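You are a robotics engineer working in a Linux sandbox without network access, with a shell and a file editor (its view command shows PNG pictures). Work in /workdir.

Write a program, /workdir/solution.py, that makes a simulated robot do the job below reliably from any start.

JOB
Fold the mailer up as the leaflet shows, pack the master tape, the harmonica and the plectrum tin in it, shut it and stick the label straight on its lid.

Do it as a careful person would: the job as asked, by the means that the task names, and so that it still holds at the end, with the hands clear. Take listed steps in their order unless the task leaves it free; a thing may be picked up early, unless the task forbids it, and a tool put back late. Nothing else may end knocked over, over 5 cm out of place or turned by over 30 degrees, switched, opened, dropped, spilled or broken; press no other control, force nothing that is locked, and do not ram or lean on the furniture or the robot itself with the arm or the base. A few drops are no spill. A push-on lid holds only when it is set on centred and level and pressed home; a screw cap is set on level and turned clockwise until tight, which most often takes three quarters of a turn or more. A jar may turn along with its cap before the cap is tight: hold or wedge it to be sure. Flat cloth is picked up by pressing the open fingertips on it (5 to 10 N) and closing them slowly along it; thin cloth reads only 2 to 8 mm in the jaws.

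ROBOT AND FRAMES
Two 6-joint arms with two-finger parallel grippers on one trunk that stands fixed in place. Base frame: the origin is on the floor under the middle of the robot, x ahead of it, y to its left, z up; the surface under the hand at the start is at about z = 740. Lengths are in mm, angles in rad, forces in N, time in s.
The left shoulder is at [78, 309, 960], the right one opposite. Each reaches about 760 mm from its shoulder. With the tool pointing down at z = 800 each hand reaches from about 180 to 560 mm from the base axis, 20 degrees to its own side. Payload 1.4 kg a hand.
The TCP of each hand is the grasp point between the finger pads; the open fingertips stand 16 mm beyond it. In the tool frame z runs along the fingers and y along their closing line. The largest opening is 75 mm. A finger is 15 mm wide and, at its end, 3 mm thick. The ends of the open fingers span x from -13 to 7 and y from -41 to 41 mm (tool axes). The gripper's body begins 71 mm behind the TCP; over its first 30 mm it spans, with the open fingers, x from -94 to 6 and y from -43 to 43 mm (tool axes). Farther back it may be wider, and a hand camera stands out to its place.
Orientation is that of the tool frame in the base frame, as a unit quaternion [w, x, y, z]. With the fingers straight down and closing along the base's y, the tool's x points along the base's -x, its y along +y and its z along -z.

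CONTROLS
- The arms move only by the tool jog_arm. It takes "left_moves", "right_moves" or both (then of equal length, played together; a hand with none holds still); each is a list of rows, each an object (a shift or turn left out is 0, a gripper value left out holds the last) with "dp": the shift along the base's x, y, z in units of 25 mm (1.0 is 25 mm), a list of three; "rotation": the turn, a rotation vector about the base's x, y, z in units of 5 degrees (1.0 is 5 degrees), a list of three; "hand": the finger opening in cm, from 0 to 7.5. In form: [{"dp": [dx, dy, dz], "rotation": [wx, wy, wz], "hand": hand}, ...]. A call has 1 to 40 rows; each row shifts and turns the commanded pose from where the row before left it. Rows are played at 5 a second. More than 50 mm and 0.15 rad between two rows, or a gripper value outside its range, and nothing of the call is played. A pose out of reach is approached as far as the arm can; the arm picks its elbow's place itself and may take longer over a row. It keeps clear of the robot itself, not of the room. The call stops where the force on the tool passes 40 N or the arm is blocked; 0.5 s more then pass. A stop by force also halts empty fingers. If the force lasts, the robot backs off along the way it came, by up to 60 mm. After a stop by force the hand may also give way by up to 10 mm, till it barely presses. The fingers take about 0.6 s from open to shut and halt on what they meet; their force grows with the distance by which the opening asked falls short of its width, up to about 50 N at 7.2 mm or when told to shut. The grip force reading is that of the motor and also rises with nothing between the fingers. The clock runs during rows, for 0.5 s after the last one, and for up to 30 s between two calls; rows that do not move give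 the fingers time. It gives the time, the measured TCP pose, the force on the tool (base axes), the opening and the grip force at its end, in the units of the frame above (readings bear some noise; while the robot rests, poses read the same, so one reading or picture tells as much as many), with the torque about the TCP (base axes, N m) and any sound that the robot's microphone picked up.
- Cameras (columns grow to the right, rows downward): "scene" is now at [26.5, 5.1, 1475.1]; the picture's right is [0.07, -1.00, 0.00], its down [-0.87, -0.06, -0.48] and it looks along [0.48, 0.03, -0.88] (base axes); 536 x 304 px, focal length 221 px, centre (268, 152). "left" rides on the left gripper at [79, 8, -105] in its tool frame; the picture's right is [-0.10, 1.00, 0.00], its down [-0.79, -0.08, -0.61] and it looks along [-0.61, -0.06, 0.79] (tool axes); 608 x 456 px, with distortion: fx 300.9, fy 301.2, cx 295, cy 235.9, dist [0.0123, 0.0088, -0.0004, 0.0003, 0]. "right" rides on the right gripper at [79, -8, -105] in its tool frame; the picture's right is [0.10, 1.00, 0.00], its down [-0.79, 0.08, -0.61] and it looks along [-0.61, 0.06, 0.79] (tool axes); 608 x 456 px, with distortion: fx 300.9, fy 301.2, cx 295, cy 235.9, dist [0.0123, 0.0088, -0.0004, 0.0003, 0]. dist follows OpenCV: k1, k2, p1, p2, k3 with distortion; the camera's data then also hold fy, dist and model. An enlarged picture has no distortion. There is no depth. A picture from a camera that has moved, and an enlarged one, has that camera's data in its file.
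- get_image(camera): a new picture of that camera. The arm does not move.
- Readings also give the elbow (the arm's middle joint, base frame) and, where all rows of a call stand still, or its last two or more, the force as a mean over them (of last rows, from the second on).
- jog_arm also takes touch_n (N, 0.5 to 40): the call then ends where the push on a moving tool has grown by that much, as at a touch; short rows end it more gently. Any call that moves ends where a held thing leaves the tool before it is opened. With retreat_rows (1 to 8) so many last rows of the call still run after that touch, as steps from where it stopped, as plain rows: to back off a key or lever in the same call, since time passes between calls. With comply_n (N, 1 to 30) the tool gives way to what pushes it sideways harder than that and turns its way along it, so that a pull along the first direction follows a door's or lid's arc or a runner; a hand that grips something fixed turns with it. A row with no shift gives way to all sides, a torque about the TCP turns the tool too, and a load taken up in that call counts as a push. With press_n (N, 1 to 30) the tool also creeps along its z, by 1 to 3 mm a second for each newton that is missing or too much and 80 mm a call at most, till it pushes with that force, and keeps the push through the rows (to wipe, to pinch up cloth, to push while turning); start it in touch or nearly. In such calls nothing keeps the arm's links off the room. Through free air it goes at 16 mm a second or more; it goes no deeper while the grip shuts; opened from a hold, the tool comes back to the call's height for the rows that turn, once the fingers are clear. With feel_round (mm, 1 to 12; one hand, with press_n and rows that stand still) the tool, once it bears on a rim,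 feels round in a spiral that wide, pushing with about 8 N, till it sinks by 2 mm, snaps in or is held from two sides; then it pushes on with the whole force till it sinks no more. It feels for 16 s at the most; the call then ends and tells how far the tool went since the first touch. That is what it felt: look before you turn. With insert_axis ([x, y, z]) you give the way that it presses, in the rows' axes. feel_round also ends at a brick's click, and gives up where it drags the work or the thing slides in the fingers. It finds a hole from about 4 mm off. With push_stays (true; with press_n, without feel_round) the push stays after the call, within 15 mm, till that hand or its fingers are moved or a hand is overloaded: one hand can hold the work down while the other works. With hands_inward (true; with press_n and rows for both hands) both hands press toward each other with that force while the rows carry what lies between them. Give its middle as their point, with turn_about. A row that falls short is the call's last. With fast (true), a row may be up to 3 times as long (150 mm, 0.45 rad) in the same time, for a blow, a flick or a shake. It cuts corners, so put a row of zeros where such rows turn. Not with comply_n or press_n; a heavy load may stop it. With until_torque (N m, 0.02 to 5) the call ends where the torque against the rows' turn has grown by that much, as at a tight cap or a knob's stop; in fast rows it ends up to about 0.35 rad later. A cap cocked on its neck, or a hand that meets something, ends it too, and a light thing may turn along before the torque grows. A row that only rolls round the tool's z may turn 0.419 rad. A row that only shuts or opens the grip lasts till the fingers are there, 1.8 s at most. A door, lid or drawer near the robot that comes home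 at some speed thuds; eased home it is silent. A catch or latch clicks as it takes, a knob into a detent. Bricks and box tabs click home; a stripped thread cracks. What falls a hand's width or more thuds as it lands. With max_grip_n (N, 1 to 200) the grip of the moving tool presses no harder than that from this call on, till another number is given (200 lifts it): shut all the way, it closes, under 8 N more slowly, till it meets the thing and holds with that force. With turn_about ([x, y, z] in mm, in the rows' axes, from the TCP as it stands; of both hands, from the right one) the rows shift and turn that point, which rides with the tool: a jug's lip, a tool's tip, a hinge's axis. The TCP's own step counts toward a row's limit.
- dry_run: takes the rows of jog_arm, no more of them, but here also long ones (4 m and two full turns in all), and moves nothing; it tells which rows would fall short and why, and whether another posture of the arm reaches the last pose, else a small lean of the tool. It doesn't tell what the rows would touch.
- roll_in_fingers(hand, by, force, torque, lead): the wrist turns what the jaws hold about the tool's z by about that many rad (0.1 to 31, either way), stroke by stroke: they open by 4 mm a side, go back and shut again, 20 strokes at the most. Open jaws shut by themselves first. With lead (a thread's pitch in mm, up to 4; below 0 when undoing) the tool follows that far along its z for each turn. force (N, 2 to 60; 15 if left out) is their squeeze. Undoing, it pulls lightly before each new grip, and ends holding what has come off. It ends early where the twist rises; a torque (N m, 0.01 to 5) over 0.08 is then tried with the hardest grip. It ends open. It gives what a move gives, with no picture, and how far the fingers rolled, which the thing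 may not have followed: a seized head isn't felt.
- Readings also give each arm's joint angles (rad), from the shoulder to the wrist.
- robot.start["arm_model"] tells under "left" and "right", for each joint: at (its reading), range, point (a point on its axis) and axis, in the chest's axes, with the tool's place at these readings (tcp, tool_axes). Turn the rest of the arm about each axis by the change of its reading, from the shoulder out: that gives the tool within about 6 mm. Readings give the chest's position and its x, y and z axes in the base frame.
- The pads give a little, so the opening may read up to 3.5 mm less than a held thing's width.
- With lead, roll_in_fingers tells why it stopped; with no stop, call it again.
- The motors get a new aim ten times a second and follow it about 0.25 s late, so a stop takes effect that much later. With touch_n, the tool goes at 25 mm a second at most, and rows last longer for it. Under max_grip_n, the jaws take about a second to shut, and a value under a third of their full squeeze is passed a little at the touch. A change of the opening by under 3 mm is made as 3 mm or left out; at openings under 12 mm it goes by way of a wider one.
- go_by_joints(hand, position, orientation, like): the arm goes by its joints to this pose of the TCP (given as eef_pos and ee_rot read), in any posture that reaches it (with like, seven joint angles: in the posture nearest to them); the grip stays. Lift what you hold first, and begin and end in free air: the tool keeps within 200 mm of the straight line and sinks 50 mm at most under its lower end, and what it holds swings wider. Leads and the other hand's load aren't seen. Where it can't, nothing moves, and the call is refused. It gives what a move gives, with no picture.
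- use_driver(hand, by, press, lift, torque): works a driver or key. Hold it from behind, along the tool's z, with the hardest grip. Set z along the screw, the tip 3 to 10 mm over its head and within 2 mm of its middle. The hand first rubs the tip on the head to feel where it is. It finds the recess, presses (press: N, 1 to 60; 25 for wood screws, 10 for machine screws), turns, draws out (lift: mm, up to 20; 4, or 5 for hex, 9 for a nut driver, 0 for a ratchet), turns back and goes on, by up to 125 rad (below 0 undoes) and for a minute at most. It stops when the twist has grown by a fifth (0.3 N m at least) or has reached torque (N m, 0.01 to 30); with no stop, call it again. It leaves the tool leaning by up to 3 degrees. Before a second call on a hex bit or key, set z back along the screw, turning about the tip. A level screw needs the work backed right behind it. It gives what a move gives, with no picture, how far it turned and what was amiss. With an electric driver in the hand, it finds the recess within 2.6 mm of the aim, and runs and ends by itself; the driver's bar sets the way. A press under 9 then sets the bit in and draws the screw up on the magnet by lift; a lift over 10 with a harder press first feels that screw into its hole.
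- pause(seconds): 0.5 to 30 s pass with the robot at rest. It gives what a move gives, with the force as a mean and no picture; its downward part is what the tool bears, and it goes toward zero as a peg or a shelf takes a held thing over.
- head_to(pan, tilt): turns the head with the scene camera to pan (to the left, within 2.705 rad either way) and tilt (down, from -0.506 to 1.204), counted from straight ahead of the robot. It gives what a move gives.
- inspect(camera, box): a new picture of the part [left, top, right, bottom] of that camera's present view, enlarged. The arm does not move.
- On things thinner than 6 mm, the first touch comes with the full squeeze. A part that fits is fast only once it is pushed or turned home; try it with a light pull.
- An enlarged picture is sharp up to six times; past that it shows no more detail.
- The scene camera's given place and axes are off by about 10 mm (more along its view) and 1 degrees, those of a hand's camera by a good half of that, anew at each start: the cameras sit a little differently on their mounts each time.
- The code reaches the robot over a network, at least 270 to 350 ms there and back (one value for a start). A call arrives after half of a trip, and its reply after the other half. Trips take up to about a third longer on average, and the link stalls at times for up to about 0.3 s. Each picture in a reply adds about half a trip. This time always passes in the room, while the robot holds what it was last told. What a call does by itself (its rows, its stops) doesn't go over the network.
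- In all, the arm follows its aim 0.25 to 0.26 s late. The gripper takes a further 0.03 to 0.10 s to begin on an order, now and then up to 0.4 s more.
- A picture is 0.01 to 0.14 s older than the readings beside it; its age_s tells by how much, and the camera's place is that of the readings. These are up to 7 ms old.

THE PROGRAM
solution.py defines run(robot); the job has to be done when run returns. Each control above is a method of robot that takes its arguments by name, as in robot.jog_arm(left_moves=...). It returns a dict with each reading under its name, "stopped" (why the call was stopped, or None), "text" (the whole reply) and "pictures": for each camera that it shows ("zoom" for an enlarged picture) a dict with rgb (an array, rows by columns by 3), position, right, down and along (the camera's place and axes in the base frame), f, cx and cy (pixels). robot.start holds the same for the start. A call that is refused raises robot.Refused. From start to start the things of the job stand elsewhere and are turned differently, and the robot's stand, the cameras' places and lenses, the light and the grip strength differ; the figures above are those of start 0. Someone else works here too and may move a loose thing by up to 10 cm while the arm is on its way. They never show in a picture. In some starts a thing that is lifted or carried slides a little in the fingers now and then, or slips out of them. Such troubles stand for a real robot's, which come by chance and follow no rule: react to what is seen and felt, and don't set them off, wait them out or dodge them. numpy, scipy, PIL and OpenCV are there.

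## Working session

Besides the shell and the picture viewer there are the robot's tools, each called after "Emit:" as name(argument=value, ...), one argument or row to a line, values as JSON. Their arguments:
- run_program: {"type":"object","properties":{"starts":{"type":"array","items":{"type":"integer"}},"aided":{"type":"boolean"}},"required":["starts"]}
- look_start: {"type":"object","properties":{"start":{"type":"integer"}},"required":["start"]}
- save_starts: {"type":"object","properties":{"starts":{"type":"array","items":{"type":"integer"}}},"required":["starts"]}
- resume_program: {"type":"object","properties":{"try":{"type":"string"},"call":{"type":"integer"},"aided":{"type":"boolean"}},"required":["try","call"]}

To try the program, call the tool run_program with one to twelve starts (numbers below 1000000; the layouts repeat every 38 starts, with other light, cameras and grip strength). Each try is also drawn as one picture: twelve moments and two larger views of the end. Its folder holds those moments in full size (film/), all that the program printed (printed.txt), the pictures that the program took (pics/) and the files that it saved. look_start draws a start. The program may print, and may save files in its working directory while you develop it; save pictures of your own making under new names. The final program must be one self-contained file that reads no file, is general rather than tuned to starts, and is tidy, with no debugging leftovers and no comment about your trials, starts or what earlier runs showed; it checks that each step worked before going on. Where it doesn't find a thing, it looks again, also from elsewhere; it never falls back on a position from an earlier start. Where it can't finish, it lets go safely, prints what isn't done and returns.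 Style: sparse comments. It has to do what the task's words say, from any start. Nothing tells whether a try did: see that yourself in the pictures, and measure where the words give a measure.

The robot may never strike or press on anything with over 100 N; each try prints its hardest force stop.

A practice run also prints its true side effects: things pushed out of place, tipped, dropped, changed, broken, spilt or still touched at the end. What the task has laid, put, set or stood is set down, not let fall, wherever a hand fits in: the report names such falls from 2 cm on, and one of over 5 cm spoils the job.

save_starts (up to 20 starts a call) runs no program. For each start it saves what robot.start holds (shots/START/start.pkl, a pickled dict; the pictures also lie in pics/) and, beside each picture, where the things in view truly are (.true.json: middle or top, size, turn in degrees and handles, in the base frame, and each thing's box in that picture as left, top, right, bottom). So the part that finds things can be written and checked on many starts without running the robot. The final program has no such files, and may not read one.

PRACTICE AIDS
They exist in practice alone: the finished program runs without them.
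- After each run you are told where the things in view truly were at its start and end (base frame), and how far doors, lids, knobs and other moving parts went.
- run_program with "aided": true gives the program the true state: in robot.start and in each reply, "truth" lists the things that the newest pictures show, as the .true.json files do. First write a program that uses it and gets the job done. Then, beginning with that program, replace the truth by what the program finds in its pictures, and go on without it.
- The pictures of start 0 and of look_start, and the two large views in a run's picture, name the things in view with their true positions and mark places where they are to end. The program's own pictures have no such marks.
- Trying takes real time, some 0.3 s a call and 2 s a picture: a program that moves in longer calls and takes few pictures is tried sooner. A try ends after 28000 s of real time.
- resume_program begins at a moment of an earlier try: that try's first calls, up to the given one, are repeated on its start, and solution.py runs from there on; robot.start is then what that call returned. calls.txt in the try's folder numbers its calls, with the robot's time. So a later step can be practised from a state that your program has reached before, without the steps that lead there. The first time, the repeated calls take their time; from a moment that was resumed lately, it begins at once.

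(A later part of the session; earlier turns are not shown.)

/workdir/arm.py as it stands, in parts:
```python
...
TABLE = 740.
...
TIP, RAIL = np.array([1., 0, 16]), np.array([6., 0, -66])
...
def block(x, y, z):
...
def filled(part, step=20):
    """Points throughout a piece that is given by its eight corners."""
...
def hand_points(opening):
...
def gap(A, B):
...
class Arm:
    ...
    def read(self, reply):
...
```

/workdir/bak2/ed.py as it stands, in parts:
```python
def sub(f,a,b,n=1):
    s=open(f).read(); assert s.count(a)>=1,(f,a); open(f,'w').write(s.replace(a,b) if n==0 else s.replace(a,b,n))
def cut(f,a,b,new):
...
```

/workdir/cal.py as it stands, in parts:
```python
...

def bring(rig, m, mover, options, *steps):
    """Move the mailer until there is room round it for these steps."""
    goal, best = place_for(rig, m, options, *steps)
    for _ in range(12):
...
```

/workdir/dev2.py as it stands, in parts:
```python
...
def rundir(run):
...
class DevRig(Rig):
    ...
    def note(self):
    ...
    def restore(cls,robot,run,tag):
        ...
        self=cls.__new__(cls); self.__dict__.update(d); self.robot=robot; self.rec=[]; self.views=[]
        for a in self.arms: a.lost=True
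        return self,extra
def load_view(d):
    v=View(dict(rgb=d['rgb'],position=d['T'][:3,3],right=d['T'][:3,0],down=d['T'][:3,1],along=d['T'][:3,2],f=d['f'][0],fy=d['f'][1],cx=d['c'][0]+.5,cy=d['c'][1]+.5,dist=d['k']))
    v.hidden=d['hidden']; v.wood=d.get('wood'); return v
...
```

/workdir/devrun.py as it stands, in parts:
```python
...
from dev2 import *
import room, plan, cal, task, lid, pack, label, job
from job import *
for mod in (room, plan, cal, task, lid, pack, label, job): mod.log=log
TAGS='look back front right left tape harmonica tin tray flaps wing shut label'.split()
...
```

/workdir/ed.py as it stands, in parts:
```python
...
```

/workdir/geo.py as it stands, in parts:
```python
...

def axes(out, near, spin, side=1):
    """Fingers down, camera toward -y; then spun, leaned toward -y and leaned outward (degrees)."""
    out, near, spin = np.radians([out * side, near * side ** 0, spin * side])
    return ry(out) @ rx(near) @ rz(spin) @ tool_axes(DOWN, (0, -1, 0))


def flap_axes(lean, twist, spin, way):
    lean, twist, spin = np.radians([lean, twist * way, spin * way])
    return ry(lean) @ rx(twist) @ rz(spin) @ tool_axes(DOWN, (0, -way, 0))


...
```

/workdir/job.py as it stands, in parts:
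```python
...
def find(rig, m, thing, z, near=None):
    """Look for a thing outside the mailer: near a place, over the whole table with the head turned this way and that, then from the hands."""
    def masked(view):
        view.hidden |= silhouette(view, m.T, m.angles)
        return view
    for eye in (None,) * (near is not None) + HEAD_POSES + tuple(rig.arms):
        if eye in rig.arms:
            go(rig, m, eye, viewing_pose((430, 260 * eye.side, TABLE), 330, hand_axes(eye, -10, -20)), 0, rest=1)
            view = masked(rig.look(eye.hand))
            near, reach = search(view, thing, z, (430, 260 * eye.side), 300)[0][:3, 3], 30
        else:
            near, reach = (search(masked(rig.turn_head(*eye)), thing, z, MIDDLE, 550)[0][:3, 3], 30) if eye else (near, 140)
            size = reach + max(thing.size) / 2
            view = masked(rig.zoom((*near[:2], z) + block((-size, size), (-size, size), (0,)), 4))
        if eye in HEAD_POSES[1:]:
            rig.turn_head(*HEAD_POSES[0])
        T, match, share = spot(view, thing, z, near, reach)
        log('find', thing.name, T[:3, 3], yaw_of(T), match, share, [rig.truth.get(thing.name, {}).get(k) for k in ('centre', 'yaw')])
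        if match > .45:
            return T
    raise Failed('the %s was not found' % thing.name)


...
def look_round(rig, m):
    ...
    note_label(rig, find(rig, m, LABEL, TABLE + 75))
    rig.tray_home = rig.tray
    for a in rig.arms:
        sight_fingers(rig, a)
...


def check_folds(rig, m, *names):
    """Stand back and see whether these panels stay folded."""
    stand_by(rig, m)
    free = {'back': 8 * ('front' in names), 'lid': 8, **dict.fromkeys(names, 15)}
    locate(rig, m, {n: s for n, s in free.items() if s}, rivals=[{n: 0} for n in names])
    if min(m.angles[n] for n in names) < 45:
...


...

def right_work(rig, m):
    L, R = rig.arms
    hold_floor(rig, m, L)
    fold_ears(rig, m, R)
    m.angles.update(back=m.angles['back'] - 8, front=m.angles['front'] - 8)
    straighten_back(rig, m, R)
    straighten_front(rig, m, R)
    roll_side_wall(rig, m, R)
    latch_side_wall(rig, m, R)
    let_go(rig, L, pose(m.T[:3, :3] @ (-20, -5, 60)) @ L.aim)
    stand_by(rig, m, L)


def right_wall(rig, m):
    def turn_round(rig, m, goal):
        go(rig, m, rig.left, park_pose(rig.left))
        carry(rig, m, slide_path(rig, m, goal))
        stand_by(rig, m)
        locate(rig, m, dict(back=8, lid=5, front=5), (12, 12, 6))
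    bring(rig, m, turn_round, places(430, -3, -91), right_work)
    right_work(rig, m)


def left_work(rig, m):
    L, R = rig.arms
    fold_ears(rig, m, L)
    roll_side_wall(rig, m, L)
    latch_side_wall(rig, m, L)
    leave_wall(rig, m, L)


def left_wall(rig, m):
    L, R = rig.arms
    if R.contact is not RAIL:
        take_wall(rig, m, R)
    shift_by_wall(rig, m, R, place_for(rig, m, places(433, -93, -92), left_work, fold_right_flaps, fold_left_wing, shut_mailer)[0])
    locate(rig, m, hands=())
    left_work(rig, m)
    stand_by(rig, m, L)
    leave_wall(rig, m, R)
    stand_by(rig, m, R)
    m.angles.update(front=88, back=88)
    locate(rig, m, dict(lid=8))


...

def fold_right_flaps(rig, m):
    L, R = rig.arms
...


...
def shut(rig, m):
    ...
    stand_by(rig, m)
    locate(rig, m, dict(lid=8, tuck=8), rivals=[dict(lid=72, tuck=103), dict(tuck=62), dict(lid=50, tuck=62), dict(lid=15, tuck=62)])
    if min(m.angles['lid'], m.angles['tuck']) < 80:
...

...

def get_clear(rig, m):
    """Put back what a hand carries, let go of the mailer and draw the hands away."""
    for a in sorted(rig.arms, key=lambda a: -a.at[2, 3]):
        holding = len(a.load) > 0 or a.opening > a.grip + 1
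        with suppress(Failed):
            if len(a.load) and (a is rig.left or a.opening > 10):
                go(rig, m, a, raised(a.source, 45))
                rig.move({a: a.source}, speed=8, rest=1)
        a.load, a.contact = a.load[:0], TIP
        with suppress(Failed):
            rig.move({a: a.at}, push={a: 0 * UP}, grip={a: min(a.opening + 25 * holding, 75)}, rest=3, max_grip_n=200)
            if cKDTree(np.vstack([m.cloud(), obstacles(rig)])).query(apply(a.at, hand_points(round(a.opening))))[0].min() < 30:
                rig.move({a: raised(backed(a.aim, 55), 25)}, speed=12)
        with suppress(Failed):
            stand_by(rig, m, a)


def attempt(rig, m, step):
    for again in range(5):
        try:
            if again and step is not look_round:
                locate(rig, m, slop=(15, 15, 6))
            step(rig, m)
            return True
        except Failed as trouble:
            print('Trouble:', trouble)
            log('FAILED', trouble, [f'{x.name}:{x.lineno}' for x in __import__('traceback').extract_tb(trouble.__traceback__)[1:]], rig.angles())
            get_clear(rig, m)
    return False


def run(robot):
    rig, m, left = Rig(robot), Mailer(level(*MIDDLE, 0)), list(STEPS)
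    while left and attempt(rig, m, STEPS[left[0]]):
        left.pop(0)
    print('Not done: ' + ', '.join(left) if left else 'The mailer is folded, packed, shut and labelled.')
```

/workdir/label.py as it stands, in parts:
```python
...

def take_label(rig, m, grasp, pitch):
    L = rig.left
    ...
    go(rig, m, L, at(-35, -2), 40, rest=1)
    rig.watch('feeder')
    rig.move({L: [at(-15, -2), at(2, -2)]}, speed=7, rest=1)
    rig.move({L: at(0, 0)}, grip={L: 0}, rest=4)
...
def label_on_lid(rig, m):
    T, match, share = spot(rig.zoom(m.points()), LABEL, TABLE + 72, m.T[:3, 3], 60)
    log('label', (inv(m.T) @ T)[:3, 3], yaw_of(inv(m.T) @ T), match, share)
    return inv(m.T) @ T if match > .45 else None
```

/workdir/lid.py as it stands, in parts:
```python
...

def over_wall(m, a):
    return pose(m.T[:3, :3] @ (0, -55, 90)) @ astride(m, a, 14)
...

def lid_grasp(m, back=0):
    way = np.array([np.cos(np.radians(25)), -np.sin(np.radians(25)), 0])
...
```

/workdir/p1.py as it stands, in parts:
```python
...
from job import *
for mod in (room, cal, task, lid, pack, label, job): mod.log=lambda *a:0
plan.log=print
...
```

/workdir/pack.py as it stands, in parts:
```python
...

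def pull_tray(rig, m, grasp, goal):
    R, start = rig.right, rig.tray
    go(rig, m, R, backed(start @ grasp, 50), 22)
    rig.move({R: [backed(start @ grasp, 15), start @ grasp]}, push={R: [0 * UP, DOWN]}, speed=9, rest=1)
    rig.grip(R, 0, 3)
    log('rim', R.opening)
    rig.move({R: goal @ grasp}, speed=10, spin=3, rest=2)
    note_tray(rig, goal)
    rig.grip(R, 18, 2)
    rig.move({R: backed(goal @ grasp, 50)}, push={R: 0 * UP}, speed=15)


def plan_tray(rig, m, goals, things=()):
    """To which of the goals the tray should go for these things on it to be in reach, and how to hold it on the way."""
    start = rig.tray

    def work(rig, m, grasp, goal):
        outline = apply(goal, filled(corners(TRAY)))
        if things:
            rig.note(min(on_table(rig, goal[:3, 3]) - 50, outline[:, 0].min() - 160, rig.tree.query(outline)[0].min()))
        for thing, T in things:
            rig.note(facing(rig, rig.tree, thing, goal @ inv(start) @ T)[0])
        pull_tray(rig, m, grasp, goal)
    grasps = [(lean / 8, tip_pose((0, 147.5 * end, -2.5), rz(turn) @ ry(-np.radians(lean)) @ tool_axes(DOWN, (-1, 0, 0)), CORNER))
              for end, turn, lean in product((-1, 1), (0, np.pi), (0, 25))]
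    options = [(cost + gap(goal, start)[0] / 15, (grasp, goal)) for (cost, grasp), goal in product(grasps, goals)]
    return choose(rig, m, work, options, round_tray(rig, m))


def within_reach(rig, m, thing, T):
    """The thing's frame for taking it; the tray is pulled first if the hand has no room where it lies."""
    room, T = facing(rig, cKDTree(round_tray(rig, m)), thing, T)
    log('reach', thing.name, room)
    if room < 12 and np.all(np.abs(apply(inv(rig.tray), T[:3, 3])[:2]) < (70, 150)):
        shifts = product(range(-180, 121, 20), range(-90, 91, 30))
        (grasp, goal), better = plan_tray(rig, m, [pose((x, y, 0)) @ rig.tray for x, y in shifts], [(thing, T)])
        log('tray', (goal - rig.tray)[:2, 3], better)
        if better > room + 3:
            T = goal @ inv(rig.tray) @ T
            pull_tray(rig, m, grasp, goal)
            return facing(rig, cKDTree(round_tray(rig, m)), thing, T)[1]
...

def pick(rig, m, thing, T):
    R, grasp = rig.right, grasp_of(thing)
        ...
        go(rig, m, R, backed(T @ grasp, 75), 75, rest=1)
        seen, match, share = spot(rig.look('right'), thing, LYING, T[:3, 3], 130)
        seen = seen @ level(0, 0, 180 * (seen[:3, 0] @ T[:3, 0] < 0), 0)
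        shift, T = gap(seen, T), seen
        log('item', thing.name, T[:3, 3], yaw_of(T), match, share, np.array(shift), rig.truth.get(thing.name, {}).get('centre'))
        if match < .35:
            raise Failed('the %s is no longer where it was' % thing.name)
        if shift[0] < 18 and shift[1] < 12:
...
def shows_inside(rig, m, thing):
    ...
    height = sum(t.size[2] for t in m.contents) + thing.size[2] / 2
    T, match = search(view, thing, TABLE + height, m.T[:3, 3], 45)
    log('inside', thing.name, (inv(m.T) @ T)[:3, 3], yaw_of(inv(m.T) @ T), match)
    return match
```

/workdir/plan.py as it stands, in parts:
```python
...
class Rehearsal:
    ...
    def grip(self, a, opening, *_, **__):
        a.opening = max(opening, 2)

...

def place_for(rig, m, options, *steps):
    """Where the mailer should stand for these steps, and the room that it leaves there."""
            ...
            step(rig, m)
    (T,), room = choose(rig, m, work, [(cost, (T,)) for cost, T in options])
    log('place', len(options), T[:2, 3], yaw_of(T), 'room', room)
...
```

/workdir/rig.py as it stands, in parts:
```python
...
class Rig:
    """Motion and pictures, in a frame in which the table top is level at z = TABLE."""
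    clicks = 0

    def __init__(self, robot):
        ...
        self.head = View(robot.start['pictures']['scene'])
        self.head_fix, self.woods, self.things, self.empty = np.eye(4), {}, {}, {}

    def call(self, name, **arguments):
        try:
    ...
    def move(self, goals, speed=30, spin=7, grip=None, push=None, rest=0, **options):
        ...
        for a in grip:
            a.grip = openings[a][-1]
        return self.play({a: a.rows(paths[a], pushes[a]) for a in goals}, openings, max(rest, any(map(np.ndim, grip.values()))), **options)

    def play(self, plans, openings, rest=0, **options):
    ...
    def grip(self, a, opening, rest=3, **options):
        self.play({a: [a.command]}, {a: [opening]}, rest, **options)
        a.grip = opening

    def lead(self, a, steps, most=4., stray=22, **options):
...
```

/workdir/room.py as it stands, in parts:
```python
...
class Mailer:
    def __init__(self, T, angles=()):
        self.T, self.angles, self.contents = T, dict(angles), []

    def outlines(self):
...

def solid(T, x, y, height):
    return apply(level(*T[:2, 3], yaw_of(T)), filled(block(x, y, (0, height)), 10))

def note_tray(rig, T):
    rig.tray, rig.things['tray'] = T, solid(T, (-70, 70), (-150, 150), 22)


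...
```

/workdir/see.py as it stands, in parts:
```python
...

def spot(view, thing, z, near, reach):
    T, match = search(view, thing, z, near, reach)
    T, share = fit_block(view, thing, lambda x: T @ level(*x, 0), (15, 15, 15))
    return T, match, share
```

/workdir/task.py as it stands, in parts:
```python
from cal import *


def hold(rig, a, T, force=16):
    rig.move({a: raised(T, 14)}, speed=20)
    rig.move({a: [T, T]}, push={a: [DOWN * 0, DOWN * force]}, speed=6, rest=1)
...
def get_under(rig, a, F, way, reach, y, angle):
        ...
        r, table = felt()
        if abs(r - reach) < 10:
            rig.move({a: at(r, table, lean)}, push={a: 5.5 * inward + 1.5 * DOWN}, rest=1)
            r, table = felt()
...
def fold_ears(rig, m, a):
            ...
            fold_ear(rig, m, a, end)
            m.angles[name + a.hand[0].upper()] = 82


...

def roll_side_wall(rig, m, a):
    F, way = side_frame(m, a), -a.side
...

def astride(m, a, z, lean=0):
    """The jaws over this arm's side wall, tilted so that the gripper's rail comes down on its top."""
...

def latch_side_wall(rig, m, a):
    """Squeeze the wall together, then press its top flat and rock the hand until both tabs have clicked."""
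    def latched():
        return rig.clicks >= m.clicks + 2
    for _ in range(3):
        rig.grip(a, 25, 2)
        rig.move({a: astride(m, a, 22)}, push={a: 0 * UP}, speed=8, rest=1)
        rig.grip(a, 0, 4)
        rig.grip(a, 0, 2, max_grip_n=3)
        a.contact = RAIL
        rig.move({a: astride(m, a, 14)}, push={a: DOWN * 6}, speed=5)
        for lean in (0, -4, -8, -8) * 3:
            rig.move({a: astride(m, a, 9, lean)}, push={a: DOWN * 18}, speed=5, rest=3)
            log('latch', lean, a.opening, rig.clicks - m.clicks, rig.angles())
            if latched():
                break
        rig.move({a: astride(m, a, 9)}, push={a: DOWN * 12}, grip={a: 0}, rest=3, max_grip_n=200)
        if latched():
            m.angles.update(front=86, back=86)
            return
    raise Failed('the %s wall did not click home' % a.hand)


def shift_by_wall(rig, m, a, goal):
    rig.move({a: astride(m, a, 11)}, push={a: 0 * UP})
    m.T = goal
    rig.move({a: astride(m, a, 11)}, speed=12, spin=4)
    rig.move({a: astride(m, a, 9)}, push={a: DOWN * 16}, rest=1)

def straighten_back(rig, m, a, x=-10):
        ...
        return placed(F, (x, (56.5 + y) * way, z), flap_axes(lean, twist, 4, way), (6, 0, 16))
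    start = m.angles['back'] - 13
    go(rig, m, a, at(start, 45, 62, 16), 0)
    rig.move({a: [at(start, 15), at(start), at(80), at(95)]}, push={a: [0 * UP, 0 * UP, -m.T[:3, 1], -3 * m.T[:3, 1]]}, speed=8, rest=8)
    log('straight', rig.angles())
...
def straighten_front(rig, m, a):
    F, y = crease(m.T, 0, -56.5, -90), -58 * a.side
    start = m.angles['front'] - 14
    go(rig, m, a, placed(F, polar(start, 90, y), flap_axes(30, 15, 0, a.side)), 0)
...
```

```bash
cd /workdir; mkdir -p bak3; cp *.py bak3/; python3 - <<'E'
from ed import *
# seeing
cut('see.py',"def spot(",None,'''def spot(view, thing, z, near, reach):
    """Where the thing is, and whether its colours and its outline agree well enough with the picture."""
    T, match = search(view, thing, z, near, reach)
    T, share = fit_block(view, thing, lambda x: T @ level(*x, 0), (15, 15, 15))
    log('spot', thing.name, T[:3, 3], yaw_of(T), match, share)
    return T, match + share / 2 > .65
''')
sub('geo.py','''def axes(out, near, spin, side=1):
    """Fingers down, camera toward -y; then spun, leaned toward -y and leaned outward (degrees)."""
    out, near, spin = np.radians([out * side, near * side ** 0, spin * side])
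    return ry(out) @ rx(near) @ rz(spin) @ tool_axes(DOWN, (0, -1, 0))


def flap_axes(lean, twist, spin, way):
''','''def flap_axes(lean, twist, spin, way):
    """Fingers down and closing across a crease; then spun, twisted along the crease and leaned outward (degrees)."""
''')
sub('room.py','''        self.T, self.angles, self.contents = T, dict(angles), []
''','''        self.T, self.angles, self.contents, self.doubts = T, dict(angles), [], []
''')
sub('room.py','''def note_tray(rig, T):
    rig.tray, rig.things['tray'] = T, solid(T, (-70, 70), (-150, 150), 22)
''','''def tray_solid(T):
    return solid(T, (-70, 70), (-150, 150), 22)


def note_tray(rig, T):
    rig.tray, rig.things['tray'] = T, tray_solid(T)
''')
sub('room.py','''def solid(T, x, y, height):''','''def masked(view, m):
    view.hidden |= silhouette(view, m.T, m.angles)
    return view


def solid(T, x, y, height):''')
sub('rig.py',"    clicks = 0\n","    clicks, tray_home = 0, None\n")
sub('rig.py','''        self.play({a: [a.command]}, {a: [opening]}, rest, **options)
        a.grip = opening
''','''        a.grip = opening
        self.play({a: [a.command]}, {a: [opening]}, rest, **options)
''')
# planning
sub('plan.py','''def place_for(rig, m, options, *steps):''','''def place_for(rig, m, options, *steps, things=None):''')
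sub('plan.py','''[(cost, (T,)) for cost, T in options])''','''[(cost, (T,)) for cost, T in options], things)''')
cut('cal.py',"\n\ndef bring(",None,"")
# side walls
sub('task.py',"        if abs(r - reach) < 10:\n","        if abs(r - reach) < 10 and abs(table) < 7:\n")
cut('task.py',"def roll_side_wall(","def astride(",'''def side_wall(a, *angles):
    return {name + a.hand[0].upper(): angle for name, angle in zip(('outer', 'top', 'inner', 'fear', 'bear'), angles)}


def side_angles(m, a):
    return [m.angles.get(name, 0) for name in side_wall(a, 0, 0, 0)]


def roll_side_wall(rig, m, a):
    """Stand the wall up, then let one finger roll its inner half over while the other backs the outer half."""
    F, way, (outer, top, inner) = side_frame(m, a), -a.side, side_angles(m, a)
    y, m.clicks = -14 * way, rig.clicks
    m.doubts = [side_wall(a, *angles) for angles in ((0, 0, 0), (40, 0, 0), (48, 0, 75), (52, 35, 70), (90, 90, 90))]

    def jaws(angle, lean, opening, r, _):
        ridge = polar(90, 71) + polar(90 + angle / 2, 6.8)
        return placed(F, ridge + polar(90 + angle, r, y, 1.5), flap_axes(lean, 25, 0, way), (1, way * opening / 2, 16))
    steps = ROLL
    if top + inner < 40:
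        go(rig, m, a, over_edge(F, way, 145.4, 0), 0)
        get_under(rig, a, F, way, 145.4, 0, outer)
        sweep(rig, a, F, way, [(28, 134, 0, 58, 24, .5), (48, 128, y, 62, 22, .8), (70, 124, y, 60, 22, 1), (90, 121, y, 54, 25, 1)], speed=14)
    else:
        steps = steps[2:]
        go(rig, m, a, pose(100 * F[:3, 0]) @ jaws(*steps[0]), 74)
    rig.move({a: [jaws(*s) for s in steps]}, grip={a: [s[2] for s in steps]}, push={a: [DOWN * s[4] for s in steps]}, speed=7, spin=4)
    log('rolled', a.opening, rig.angles())
    rig.grip(a, 0, 4, max_grip_n=20)
    log('squeezed', a.opening, rig.angles())
    if a.opening < 5:
        raise Failed('the %s wall is not in the jaws' % a.hand)


''')
sub('task.py',"from cal import *\n\n","""from cal import *

ROLL = [(22, 52, 40, 50, 1), (45, 48, 74, 50, 1), (70, 37, 74, 52, 1.5), (90, 28, 68, 52, 2), (112, 17, 58, 47, 1), (135, 10, 44, 42, -1), (158, 4, 26, 38, -3), (178, 0, 11, 38, -3)]

""")
cut('task.py',"def latch_side_wall(","def shift_by_wall(",'''def latch_side_wall(rig, m, a):
    """Squeeze the wall together, then press its top flat and rock the hand until both tabs have clicked."""
    def latched():
        return rig.clicks >= m.clicks + 2
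    for _ in range(2):
        rig.grip(a, 25, 2)
        rig.move({a: astride(m, a, 22)}, push={a: 0 * UP}, speed=8, rest=1)
        rig.grip(a, 0, 5, max_grip_n=30)
        log('again', a.opening, rig.angles())
        rig.grip(a, 0, 2, max_grip_n=3)
        a.contact = RAIL
        rig.move({a: astride(m, a, 14)}, push={a: DOWN * 6}, speed=5)
        for lean in (0, -4, -8, -8) * 9:
            rig.move({a: astride(m, a, 9, lean)}, push={a: DOWN * 18}, speed=5, rest=2)
            log('latch', lean, a.opening, rig.clicks - m.clicks, rig.angles())
            if latched():
                break
        rig.move({a: astride(m, a, 9)}, push={a: DOWN * 12}, grip={a: 0}, rest=3, max_grip_n=200)
        if latched():
            m.angles.update(side_wall(a, 90, 90, 90, 90, 90), front=86, back=86)
            m.doubts = []
            return
    raise Failed('the %s wall did not click home' % a.hand)


''')
sub('task.py',"    rig.move({a: astride(m, a, 9)}, push={a: DOWN * 16}, rest=1)","    rig.move({a: astride(m, a, 9)}, push={a: DOWN * 13}, rest=1)")
sub('task.py',"[at(start, 15), at(start), at(80), at(95)]}, push={a: [0 * UP, 0 * UP, -m.T[:3, 1], -3 * m.T[:3, 1]]}","[at(start, 15), at(start), at(80), at(96)]}, push={a: [0 * UP, 0 * UP, -1.5 * m.T[:3, 1], -3.8 * m.T[:3, 1]]}")
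# tray and items
cut('pack.py',"def pull_tray(","def pick(",'''def pull_tray(rig, m, grasp, goal):
    R, start = rig.right, rig.tray
    go(rig, m, R, backed(start @ grasp, 50), 22)
    rig.move({R: [backed(start @ grasp, 15), start @ grasp]}, push={R: [0 * UP, DOWN]}, speed=9, rest=1)
    rig.grip(R, 0, 3)
    check_pinch(R, 'rim of the tray')
    if rig.tray_home is None:
        rig.tray_home = start
    rig.move({R: goal @ grasp}, speed=10, spin=3, rest=2)
    note_tray(rig, goal)
    rig.grip(R, 18, 2)
    rig.move({R: backed(goal @ grasp, 50)}, push={R: 0 * UP}, speed=15)


def plan_tray(rig, m, goals, things=()):
    """To which of the (cost, pose) goals the tray should go for these things on it to be in reach, and how to hold it on the way."""
    start = rig.tray

    def work(rig, m, grasp, goal):
        outline = apply(goal, filled(corners(TRAY)))
        if len(goals) > 1:
            rig.note(min(on_table(rig, goal[:3, 3]) - 50, outline[:, 0].min() - 160, rig.tree.query(outline)[0].min()))
        for thing, T in things:
            rig.note(facing(rig, rig.tree, thing, goal @ inv(start) @ T)[0])
        pull_tray(rig, m, grasp, goal)
    grasps = [(lean / 8, tip_pose((0, 147.5 * end, -2.5), rz(turn) @ ry(-np.radians(lean)) @ tool_axes(DOWN, (-1, 0, 0)), CORNER))
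              for end, turn, lean in product((-1, 1), (0, np.pi), (0, 25))]
    options = [(a + b, (grasp, goal)) for (a, grasp), (b, goal) in product(grasps, goals)]
    return choose(rig, m, work, options, round_tray(rig, m))


def tray_shifts(rig, xs, ys, best=(0, 0)):
    return [(np.hypot(x - best[0], y - best[1]) / 15, pose((x, y, 0)) @ rig.tray) for x, y in product(xs, ys)]


def within_reach(rig, m, thing, T):
    """The thing's frame for taking it; the tray is pulled first if the hand has no room where it lies."""
    room, T = facing(rig, cKDTree(round_tray(rig, m)), thing, T)
    log('reach', thing.name, room)
    if room < 12 and np.all(np.abs(apply(inv(rig.tray), T[:3, 3])[:2]) < (70, 150)):
        (grasp, goal), better = plan_tray(rig, m, tray_shifts(rig, range(-180, 121, 20), range(-90, 121, 30)), [(thing, T)])
        log('tray', (goal - rig.tray)[:2, 3], better)
        if better > room + 3:
            T = goal @ inv(rig.tray) @ T
            pull_tray(rig, m, grasp, goal)
            return facing(rig, cKDTree(round_tray(rig, m)), thing, T)[1]
    return T


''')
sub('pack.py','''        seen, match, share = spot(rig.look('right'), thing, LYING, T[:3, 3], 130)
''','''        seen, found = spot(masked(rig.look('right'), m), thing, LYING, T[:3, 3], 130)
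''')
sub('pack.py','''        log('item', thing.name, T[:3, 3], yaw_of(T), match, share, np.array(shift), rig.truth.get(thing.name, {}).get('centre'))
        if match < .35:
''','''        log('item', np.array(shift), rig.truth.get(thing.name, {}).get('centre'))
        if not found:
''')
sub('pack.py','''    T, match = search(view, thing, TABLE + height, m.T[:3, 3], 45)
''','''    T, match = search(view, thing._replace(inside=dict(thing.inside, teal=-.5), ring=thing.inside if thing is HARMONICA else {}), TABLE + height, m.T[:3, 3], 45)
''')
sub('label.py','''    rig.watch('feeder')
''','''    confirm_label(rig, m)
''')
sub('label.py','''def take_label(rig''','''def confirm_label(rig, m):
    if not isinstance(rig, Rehearsal):
        T, found = spot(masked(rig.zoom(apply(rig.label, block((-150, 150), (-150, 150), (0,))), 0), m), LABEL, TABLE + 75, rig.label[:3, 3], 120)
        log('label at', T[:2, 3] - rig.label[:2, 3], wrap(yaw_of(T) - yaw_of(rig.label), 180), found)
        if found and (gap(T, rig.label)[0] > 15 or abs(wrap(yaw_of(T) - yaw_of(rig.label), 180)) > 12):
            raise Failed('the label is no longer where it was')


def take_label(rig''')
sub('label.py','''    T, match, share = spot(rig.zoom(m.points()), LABEL, TABLE + 72, m.T[:3, 3], 60)
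    log('label', (inv(m.T) @ T)[:3, 3], yaw_of(inv(m.T) @ T), match, share)
    return inv(m.T) @ T if match > .45 else None''','''    T, found = spot(rig.zoom(m.points()), LABEL, TABLE + 72, m.T[:3, 3], 60)
    log('label', (inv(m.T) @ T)[:3, 3], yaw_of(inv(m.T) @ T), found)
    return inv(m.T) @ T if found else None''')
# job
sub('job.py','''    def masked(view):
        view.hidden |= silhouette(view, m.T, m.angles)
        return view
''','')
sub('job.py',"masked(rig.look(eye.hand))","masked(rig.look(eye.hand), m)")
sub('job.py',"masked(rig.turn_head(*eye))","masked(rig.turn_head(*eye), m)")
sub('job.py',"(-size, size), (0,)), 4))","(-size, size), (0,)), 4), m)")
sub('job.py','''        T, match, share = spot(view, thing, z, near, reach)
        log('find', thing.name, T[:3, 3], yaw_of(T), match, share, [rig.truth.get(thing.name, {}).get(k) for k in ('centre', 'yaw')])
        if match > .45:
''','''        T, found = spot(view, thing, z, near, reach)
        log('find', [rig.truth.get(thing.name, {}).get(k) for k in ('centre', 'yaw')])
        if found:
''')
sub('job.py',"    rig.tray_home = rig.tray\n","")
sub('job.py','''def check_folds(''','''def find_tray(rig, m):
    go(rig, m, rig.right, park_pose(rig.right), 75, rest=1)
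    note_tray(rig, find(rig, m, TRAY, TABLE + 8, rig.tray[:3, 3]))


def roomy_place(rig, m, options, *steps):
    """Where the mailer should stand for these steps; if it is cramped there or on the way, the tray is first pulled aside."""
    goal, room = place_for(rig, m, options, *steps)
    tray = cKDTree(rig.things['tray'])
    passing = min(tray.query(Mailer(T, m.angles).cloud())[0].min() for T in slide_path(rig, m, goal))
    log('passing', passing)
    if min(room, passing + 4) > 14 or rig.tray_home is not None:
        return goal, room
    if rig.right.contact is RAIL:
        leave_wall(rig, m, rig.right)
    find_tray(rig, m)
    plan, room = plan_tray(rig, m, tray_shifts(rig, range(-90, 61, 30), range(-130, -69, 20), (0, -130)))
    log('aside', (plan[1] - rig.tray)[:2, 3], room)
    pull_tray(rig, m, *plan)
    find_tray(rig, m)
    return place_for(rig, m, options, *steps)


def bring(rig, m, mover, options, *steps):
    """Move the mailer until there is room round it for these steps."""
    goal, best = roomy_place(rig, m, options, *steps)
    for _ in range(12):
        shift, turn = gap(m.T, goal)
        if shift < 50 and turn < 9 and (shift < 8 and turn < 3 or place_for(rig, m, [(0, m.T)], *steps)[1] > min(best, 22) - 5):
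            return
        mover(rig, m, goal)
    raise Failed('the mailer could not be slid into place')


def check_folds(''')
cut('job.py',"def right_work(","def fold_right_flaps(",'''def right_work(rig, m):
    L, R = rig.arms
    hold_floor(rig, m, L)
    fold_ears(rig, m, R)
    if side_angles(m, R)[0] < 20:
        straighten_back(rig, m, R)
        straighten_front(rig, m, R)
    roll_side_wall(rig, m, R)
    latch_side_wall(rig, m, R)
    let_go(rig, L, pose(m.T[:3, :3] @ (-20, -5, 60)) @ L.aim)
    stand_by(rig, m, L)


def right_wall(rig, m):
    def turn_round(rig, m, goal):
        go(rig, m, rig.left, park_pose(rig.left))
        carry(rig, m, slide_path(rig, m, goal))
        stand_by(rig, m)
        locate(rig, m, dict(back=8, lid=5, front=5), (12, 12, 6))
    if side_angles(m, rig.right)[0] < 75:
        bring(rig, m, turn_round, places(430, -3, -91), right_work)
        right_work(rig, m)


def left_work(rig, m):
    L = rig.left
    fold_ears(rig, m, L)
    roll_side_wall(rig, m, L)
    latch_side_wall(rig, m, L)
    leave_wall(rig, m, L)


def left_wall(rig, m):
    L, R = rig.arms
    if side_angles(m, L)[0] < 75:
        shift_by_wall(rig, m, R, roomy_place(rig, m, places(420, -75, -92), left_work)[0])
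        locate(rig, m, hands=())
        left_work(rig, m)
        stand_by(rig, m, L)
    m.angles.update(front=88, back=88)
    things = np.vstack([obstacles(rig), tray_solid(rig.tray if rig.tray_home is None else rig.tray_home)])
    shift_by_wall(rig, m, R, place_for(rig, m, places(433, -93, -92), fold_right_flaps, fold_left_wing, shut_mailer, things=things)[0])
    leave_wall(rig, m, R)
    stand_by(rig, m, R)
    locate(rig, m, dict(lid=8))


def pack_thing(thing, rig, m):
    find_tray(rig, m)
    shows = shows_inside(rig, m, thing)
    if shows < rig.empty.setdefault(thing.name, shows) + .2:
        pick(rig, m, thing, find(rig, m, thing, LYING, rig.tray[:3, 3]))
        put_in(rig, m, thing)
        go(rig, m, rig.right, park_pose(rig.right), 75, rest=1)
        locate(rig, m, hands=('left',))
        if shows_inside(rig, m, thing) < shows + .08:
            raise Failed('the %s does not show in the mailer' % thing.name)
    m.contents.append(thing)


def return_tray(rig, m):
    for _ in range(3):
        if rig.tray_home is None:
            return
        find_tray(rig, m)
        home = rig.tray_home @ level(0, 0, 180 * (rig.tray_home[:3, 0] @ rig.tray[:3, 0] < 0), 0)
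        if np.all(np.array(gap(home, rig.tray)) < (20, 10)):
            return stand_by(rig, m)
        pull_tray(rig, m, *plan_tray(rig, m, [(0, home)])[0])
    raise Failed('the tray is not back in its place')


''')
sub('job.py',"    locate(rig, m, dict(lid=8))\n    fold_right_flaps","    stand_by(rig, m)\n    locate(rig, m, dict(lid=8))\n    fold_right_flaps")
sub('job.py',"locate(rig, m, dict(lid=8, tuck=8), rivals","locate(rig, m, dict(lid=8), rivals")
cut('job.py',"def get_clear(",None,'''def get_clear(rig, m):
    """Put back what a hand carries, let go of the mailer and draw the hands away."""
    arms = sorted(rig.arms, key=lambda a: -a.at[2, 3])
    for a in arms:
        with suppress(Failed):
            if len(a.load) and (a is rig.left or a.opening > 10):
                go(rig, m, a, raised(a.source, 45))
                rig.move({a: a.source}, speed=8, rest=1)
        opening = min(a.opening + 25, 75) if len(a.load) or a.opening > .8 else 0
        a.load, a.contact = a.load[:0], TIP
        with suppress(Failed):
            rig.move({a: a.at}, push={a: 0 * UP}, grip={a: opening}, rest=3, max_grip_n=200)
    for a in arms:
        with suppress(Failed):
            if cKDTree(np.vstack([m.cloud(), obstacles(rig)])).query(apply(a.at, hand_points(round(a.opening))))[0].min() < 30:
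                rig.move({a: raised(backed(a.aim, 55), 25)}, speed=12)
        with suppress(Failed):
            stand_by(rig, m, a)


def attempt(rig, m, step):
    for again in range(5):
        try:
            if again and step is not look_round:
                locate(rig, m, {name: 10 for doubt in m.doubts for name in doubt}, (15, 15, 6), rivals=m.doubts)
                m.doubts = []
            step(rig, m)
            return True
        except Failed as trouble:
            print('Trouble:', trouble)
            log('FAILED', trouble, [f'{x.name}:{x.lineno}' for x in __import__('traceback').extract_tb(trouble.__traceback__)[1:]], rig.angles())
            get_clear(rig, m)
    return False


def run(robot):
    rig, m, left = Rig(robot), Mailer(level(*MIDDLE, 0)), list(STEPS)
    while left and attempt(rig, m, STEPS[left[0]]):
        left.pop(0)
    if 'put the tray back' in left[1:] and attempt(rig, m, return_tray):
        left.remove('put the tray back')
    print('Not done: ' + ', '.join(left) if left else 'The mailer is folded, packed, shut and labelled.')
''')
# moves of take_wall into shift
sub('task.py','''def shift_by_wall(rig, m, a, goal):
''','''def shift_by_wall(rig, m, a, goal):
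    if a.contact is not RAIL:
        take_wall(rig, m, a)
''')
s=open('lid.py').read(); i=s.index('def over_wall('); j=s.index('def lid_grasp('); blk=s[i:j]; open('lid.py','w').write(s[:i]+s[j:])
sub('task.py','def shift_by_wall(',blk+'def shift_by_wall(')
sub('task.py','''            m.angles[name + a.hand[0].upper()] = 82
''','''            m.angles[name + a.hand[0].upper()] = 82
''')
sub('task.py',"start = m.angles['back'] - 13","start = m.angles['back'] - 21")
sub('task.py',"start = m.angles['front'] - 14","start = m.angles['front'] - 22")
sub('devrun.py',"import room,","import see, room,"); sub('devrun.py',"in (room,","in (see, room,")
sub('dev2.py',"        for a in self.arms: a.lost=True\n","        for a in self.arms: a.lost=True\n        extra['m'].doubts=[]\n        if run[:3]<='076': self.tray_home=None\n")
E
cat > p3.py <<'E'
from p1 import *
import pack
plan.log=lambda *a:0
def aside(g,m,o):
    pl,room=plan_tray(g,m,tray_shifts(g,range(-90,61,30),range(-130,-69,20),(0,-130))); o.append(f'ASIDE{(pl[1]-g.tray)[:2,3].round()} r{room:.0f}')
    g.tray_home=g.tray; note_tray(g,pl[1])
for s in map(int,sys.argv[1:]):
    g,m,t=scene(s); t0=time.time(); o=[]
    def stage(opts,*steps):
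        T,r=place_for(g,m,opts,*steps); tray=cKDTree(g.things['tray']); ps=min(tray.query(Mailer(P,m.angles).cloud())[0].min() for P in slide_path(g,m,T))
        if min(r,ps+4)<=14 and g.tray_home is None:
            o.append(f'(r{r:.0f} p{ps:.0f})'); aside(g,m,o); T,r=place_for(g,m,opts,*steps)
        tree=cKDTree(obstacles(g)); ps=min(tree.query(Mailer(P,m.angles).cloud())[0].min() for P in slide_path(g,m,T))
        o.append(f'{T[0,3]:.0f},{T[1,3]:.0f},{yaw_of(T):.0f} r{r:.0f}'+(f' p{ps:.0f}' if ps<15 else '')); m.T=T
    stage(places(408,71,179),fold_back_wall)
    m.angles=dict(back=82); stage(places(408,31,179),fold_front_wall)
    m.angles=dict(back=67,front=82); stage(places(430,-3,-91),right_work)
    m.angles=dict(back=87,front=87,**FULL('R')); stage(places(420,-75,-92),left_work)
    m.angles.update(FULL('L'))
    things=np.vstack([obstacles(g),tray_solid(g.tray if g.tray_home is None else g.tray_home)])
    m.T,r=place_for(g,m,places(433,-93,-92),fold_right_flaps,fold_left_wing,shut_mailer,things=things); T=m.T; o.append(f'{T[0,3]:.0f},{T[1,3]:.0f},{yaw_of(T):.0f} r{r:.0f}')
    m.angles.update(lid=90,tuck=90,wingL=90,wingR=90); label.log=lambda *a:o.append(f'label r{a[4]:.0f}') if a[0]=='label plan' else 0; plan_label(g,m)
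    print(s,' | '.join(o),'%.0fs'%(time.time()-t0),flush=True)
E
sed -i 's/^import room, plan/import see, room, plan/; s/for mod in (room, cal/for mod in (see, room, cal/' p1.py
(timeout 560 python3 p3.py 30 18 11 25 33 10 32 35 28 8 14 > o1.txt 2>&1 &) ; timeout 560 python3 p3.py 3 13 23 29 15 16 37 0 4 7 31 34 > o2.txt 2>&1; sleep 20; cat o1.txt o2.txt
```

```text
Traceback (most recent call last):
  File "/workdir/p3.py", line 15, in <module>
    stage(places(408,71,179),fold_back_wall)
    ~~~~~^^^^^^^^^^^^^^^^^^^^^^^^^^^^^^^^^^^
  File "/workdir/p3.py", line 12, in stage
    o.append(f'(r{r:.0f} p{ps:.0f})'); aside(g,m,o); T,r=place_for(g,m,opts,*steps)
                                       ~~~~~^^^^^^^
  File "/workdir/p3.py", line 5, in aside
    pl,room=plan_tray(g,m,tray_shifts(g,range(-90,61,30),range(-130,-69,20),(0,-130))); o.append(f'ASIDE{(pl[1]-g.tray)[:2,3].round()} r{room:.0f}')
            ~~~~~~~~~^^^^^^^^^^^^^^^^^^^^^^^^^^^^^^^^^^^^^^^^^^^^^^^^^^^^^^^^^^^^^^^^^
  File "/workdir/pack.py", line 53, in plan_tray
    return choose(rig, m, work, options, round_tray(rig, m))
  File "/workdir/plan.py", line 102, in choose
    work(trial, trial.m, *arguments)
    ~~~~^^^^^^^^^^^^^^^^^^^^^^^^^^^^
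  File "/workdir/pack.py", line 49, in work
    pull_tray(rig, m, grasp, goal)
    ~~~~~~~~~^^^^^^^^^^^^^^^^^^^^^
  File "/workdir/pack.py", line 31, in pull_tray
    if rig.tray_home is None:
       ^^^^^^^^^^^^^
AttributeError: 'Rehearsal' object has no attribute 'tray_home'
Traceback (most recent call last):
  File "/workdir/p3.py", line 17, in <module>
    m.angles=dict(back=67,front=82); stage(places(430,-3,-91),right_work)
                                     ~~~~~^^^^^^^^^^^^^^^^^^^^^^^^^^^^^^^
  File "/workdir/p3.py", line 10, in stage
    T,r=place_for(g,m,opts,*steps); tray=cKDTree(g.things['tray']); ps=min(tray.query(Mailer(P,m.angles).cloud())[0].min() for P in slide_path(g,m,T))
        ~~~~~~~~~^^^^^^^^^^^^^^^^^
  File "/workdir/plan.py", line 122, in place_for
    (T,), room = choose(rig, m, work, [(cost, (T,)) for cost, T in options], things)
                 ~~~~~~^^^^^^^^^^^^^^^^^^^^^^^^^^^^^^^^^^^^^^^^^^^^^^^^^^^^^^^^^^^^^
  File "/workdir/plan.py", line 102, in choose
    work(trial, trial.m, *arguments)
    ~~~~^^^^^^^^^^^^^^^^^^^^^^^^^^^^
  File "/workdir/plan.py", line 121, in work
    step(rig, m)
    ~~~~^^^^^^^^
  File "/workdir/job.py", line 114, in right_work
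    roll_side_wall(rig, m, R)
    ~~~~~~~~~~~~~~^^^^^^^^^^^
  File "/workdir/task.py", line 202, in roll_side_wall
    raise Failed('the %s wall is not in the jaws' % a.hand)
rig.Failed: the right wall is not in the jaws
```

```bash
cd /workdir; python3 - <<'E'
from ed import *
sub('plan.py',"a.opening = max(opening, 2)","a.opening = max(opening, 5)")
sub('rig.py',"    clicks, tray_home = 0, None\n","")
sub('rig.py',"        self.head_fix, self.woods, self.things, self.empty = np.eye(4), {}, {}, {}\n","        self.head_fix, self.woods, self.things, self.empty = np.eye(4), {}, {}, {}\n        self.clicks, self.tray_home = 0, None\n")
sub('dev2.py',"self.tray_home=None\n","self.tray_home=None; self.clicks=d.get('clicks',0)\n")
E
(timeout 570 python3 p3.py 30 18 11 25 33 10 32 35 28 8 14 > o1.txt 2>&1 &) ; timeout 550 python3 p3.py 3 13 23 29 15 16 37 0 4 7 31 34 > o2.txt 2>&1; sleep 20; cat o1.txt o2.txt
```

```text
30 (r1 p1) | ASIDE[   0. -130.] r25 | 408,71,179 r25 p14 | 408,11,179 r25 | 430,-3,-91 r25 | 420,-95,-92 r25 | 418,-53,-97 r25 | label r9 12s
18 (r4 p18) | ASIDE[   0. -130.] r25 | 408,71,179 r25 | 408,11,179 r25 | 430,-3,-91 r25 | 435,-95,-92 r25 | 418,-53,-97 r25 | label r10 7s
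11 (r11 p22) | ASIDE[   0. -130.] r25 | 408,51,179 r25 | 408,-9,179 r25 | 430,-23,-91 r25 | 420,-115,-92 r25 | 418,-53,-97 r25 | label r10 6s
25 393,11,-176 r25 p13 | 393,-49,-171 r25 | 415,-3,-91 r25 p6 | 405,-155,-92 r25 | 403,-73,-97 r24 | label r10 17s
33 363,11,-176 r24 p14 | 408,-69,174 r25 | 430,-63,-91 r24 | 420,-175,-92 r25 | 403,-73,-97 r25 | label r10 13s
10 408,11,179 r25 p14 | 408,-49,174 r25 | 430,-63,-91 r25 | 420,-155,-92 r25 | 418,-53,-97 r25 | label r10 13s
32 423,-9,-176 r25 | 408,-69,174 r25 | 430,-63,-91 r25 | 420,-175,-92 r25 | 403,-73,-97 r25 | label r10 12s
35 408,11,179 r25 | 408,-69,179 r25 | 430,-63,-91 r25 | 420,-155,-92 r25 | 418,-53,-97 r25 | label r9 12s
28 (r25 p1) | ASIDE[   0. -130.] r25 | 423,91,179 r25 | 408,31,179 r25 | 430,77,-91 r25 | 420,-75,-92 r25 | 418,-13,-87 r25 | label r10 14s
8 393,91,179 r25 p11 | 408,-9,179 r25 | 415,17,-91 r25 | 420,-115,-92 r25 | 418,-53,-97 r25 | label r10 9s
14 363,211,-171 r21 p13 | 408,31,179 r25 | 385,157,-81 r23 | 420,-15,-92 r25 | 418,-13,-92 r25 | label r7 16s
3 438,191,-176 r25 | 408,31,179 r25 | 445,137,-91 r19 | 420,-15,-92 r25 | 418,-13,-92 r25 | label r8 11s
13 423,51,179 r23 | 408,-29,179 r25 | 430,-23,-91 r25 | 420,-135,-92 r25 | 418,-53,-97 r25 | label r10 12s
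23 363,51,-171 r24 p14 | 408,-29,174 r25 | 400,-3,-86 r25 p9 | 420,-135,-92 r25 | 418,-53,-97 r25 | label r10 11s
29 423,31,-171 r24 | 408,-49,179 r25 | 430,-23,-96 r25 | 420,-135,-92 r25 | 418,-53,-97 r25 | label r10 14s
15 408,31,179 r25 p14 | 408,-29,179 r25 | 430,-23,-91 r25 | 420,-115,-87 r25 | 418,-53,-97 r25 | label r10 14s
16 363,71,179 r25 | 408,-29,179 r25 | 415,-3,-91 r25 | 420,-115,-92 r25 | 418,-53,-97 r25 | label r9 7s
37 408,51,179 r25 | 408,-29,179 r25 | 430,-23,-91 r25 | 420,-115,-92 r25 | 418,-53,-97 r25 | label r10 6s
0 363,111,-171 r23 | 408,31,179 r25 | 415,57,-81 r25 p12 | 420,-75,-92 r25 | 418,-53,-97 r25 | label r10 11s
4 408,191,179 r25 | 408,31,179 r25 | 430,117,-91 r25 | 420,-75,-92 r25 | 418,-53,-97 r25 | label r9 18s
7 408,211,179 r25 | 408,31,179 r25 | 430,137,-91 r25 | 420,-55,-92 r25 | 418,-33,-92 r25 | label r10 14s
31 438,191,-176 r20 | 408,31,179 r25 | 415,137,-81 r22 | 420,-15,-92 r25 | 418,-33,-92 r25 | label r10 13s
34 408,191,179 r25 p12 | 408,31,179 r25 | 415,117,-91 r25 | 420,-75,-92 r25 | 418,-53,-97 r25 | label r10 17s
```

```bash
cd /workdir; cat >> devrun.py <<'E'
def which(robot, cands):
    """pick the (run, tag, ...) whose checkpoint matches robot.start"""
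    def miss(c):
        d,_=pickle.load(open(rundir(c[0])+f'/cp_{c[1]}.pkl','rb'))
        return sum(np.abs(np.subtract(d['reply'][k],robot.start[k])).sum() for k in ('time','left_eef_pos','right_eef_pos'))
    return min(cands,key=miss)
E
python3 - <<'E'
from ed import *
sub('dev2.py',"        for a in self.arms: a.lost=True\n","        for a in self.arms: a.lost=a.contact is TIP or np.allclose(a.contact,TIP); a.contact=TIP if a.lost else RAIL\n")
E
cat > solution.py <<'E'
import sys; sys.path.insert(0,'/workdir')
from devrun import *
def run(robot):
    r,tag,until=which(robot,[('076_start9','right','left'),('076_start14','front','left')])
    main(robot,resume=(r,tag),until=until)
E
```

```text
(no output)
```

Emit:
resume_program(
  try="076_start9",
  call=215,
  aided=true,
)

```text
start 9: the program ran to its end; ended at 717 s after 93 calls; force stops 0; side effects: none; picture: runs/077_start9/film.png
truly, at the start (base frame, mm): mailer middle [386.0, 60.0, 741.0], turned -91.0 degrees; master tape middle [389.0, -382.0, 752.0], turned -97.0 degrees; mailer inside top [390.0, 60.0, 743.0], turned -91.0 degrees; harmonica middle [484.0, -398.0, 753.0], turned -104.0 degrees; plectrum tin middle [570.0, -413.0, 752.0], turned -94.0 degrees; label middle [417.0, 382.0, 815.0], turned -91.0 degrees; mailer front wall middle [294.0, 61.0, 741.0], turned to 0.0 degrees (shut 90.0, open 0.0); mailer right inner wall middle [383.0, -136.0, 741.0], turned to 0.0 degrees (shut 90.0, open 0.0); mailer left front ear middle [297.0, 167.0, 741.0], turned to -0.0 degrees (shut 90.0, open 0.0); mailer right wall top middle [384.0, -98.0, 741.0], turned to 0.0 degrees (shut 90.0, open 0.0); mailer right front ear middle [294.0, -44.0, 741.0], turned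 to -0.0 degrees (shut 90.0, open 0.0); mailer right outer wall middle [384.0, -59.0, 741.0], turned to -0.0 degrees (shut 90.0, open 0.0); mailer left outer wall middle [388.0, 179.0, 741.0], turned to -0.0 degrees (shut 90.0, open 0.0); mailer left wall top middle [388.0, 218.0, 741.0], turned to 0.0 degrees (shut 90.0, open 0.0); mailer right back ear middle [475.0, -46.0, 741.0], turned to 0.0 degrees (shut 90.0, open 0.0); mailer back wall middle [478.0, 59.0, 741.0], turned to -0.0 degrees (shut 90.0, open 0.0)
truly, at the end (base frame, mm): mailer middle [406.0, -77.0, 741.0], turned -93.0 degrees; master tape middle [389.0, -382.0, 752.0], turned -97.0 degrees; mailer inside top [410.0, -78.0, 743.0], turned -93.0 degrees; harmonica middle [484.0, -398.0, 753.0], turned -104.0 degrees; plectrum tin middle [570.0, -413.0, 752.0], turned -94.0 degrees; label middle [417.0, 382.0, 815.0], turned -91.0 degrees; mailer right wall top middle [402.0, -157.0, 813.0], turned to 80.3 degrees (shut 90.0, open 0.0); mailer right lid wing middle [461.0, -179.0, 867.0], turned to 0.1 degrees (shut 90.0, open 0.0); mailer right front ear middle [370.0, -156.0, 776.0], turned to 89.5 degrees (shut 90.0, open 0.0); mailer right outer wall middle [402.0, -161.0, 777.0], turned to 89.7 degrees (shut 90.0, open 0.0); mailer right inner wall middle [402.0, -154.0, 779.0], turned to 99.0 degrees (shut 90.0, open 0.0); mailer right back ear middle [434.0, -159.0, 776.0], turned to 89.5 degrees (shut 90.0, open 0.0); mailer tuck flap middle [469.0, -81.0, 954.0], turned to -0.9 degrees (shut 90.0, open 0.0); label feeder middle [455.0, 381.0, 777.0], turned -91.0 degrees; mailer front wall middle [349.0, -74.0, 777.0], turned to 89.0 degrees (shut 90.0, open 0.0); mailer lid middle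 [466.0, -80.0, 867.0], turned to -0.7 degrees (shut 90.0, open 0.0)
truly, parts that move: mailer front wall turns from 90 (shut) to 0 (open) degrees: 0 at the start, 0 to 141.8 on the way, 89 at the end; mailer right inner wall turns from 90 (shut) to 0 (open) degrees: 0 at the start, 0 to 111.2 on the way, 99 at the end; mailer left front ear turns from 90 (shut) to 0 (open) degrees: -0 at the start, -13.9 to 169.5 on the way, 89.5 at the end; mailer right wall top turns from 90 (shut) to 0 (open) degrees: 0 at the start, -0.1 to 81.4 on the way, 80.3 at the end; mailer right front ear turns from 90 (shut) to 0 (open) degrees: -0 at the start, -13.9 to 161.8 on the way, 89.5 at the end; mailer right outer wall turns from 90 (shut) to 0 (open) degrees: -0 at the start, -0 to 90.4 on the way, 89.7 at the end; mailer left outer wall turns from 90 (shut) to 0 (open) degrees: -0 at the start, -0 to 90.4 on the way, 89.7 at the end; mailer left wall top turns from 90 (shut) to 0 (open) degrees: 0 at the start, 0 to 98.2 on the way, 80.4 at the end
```

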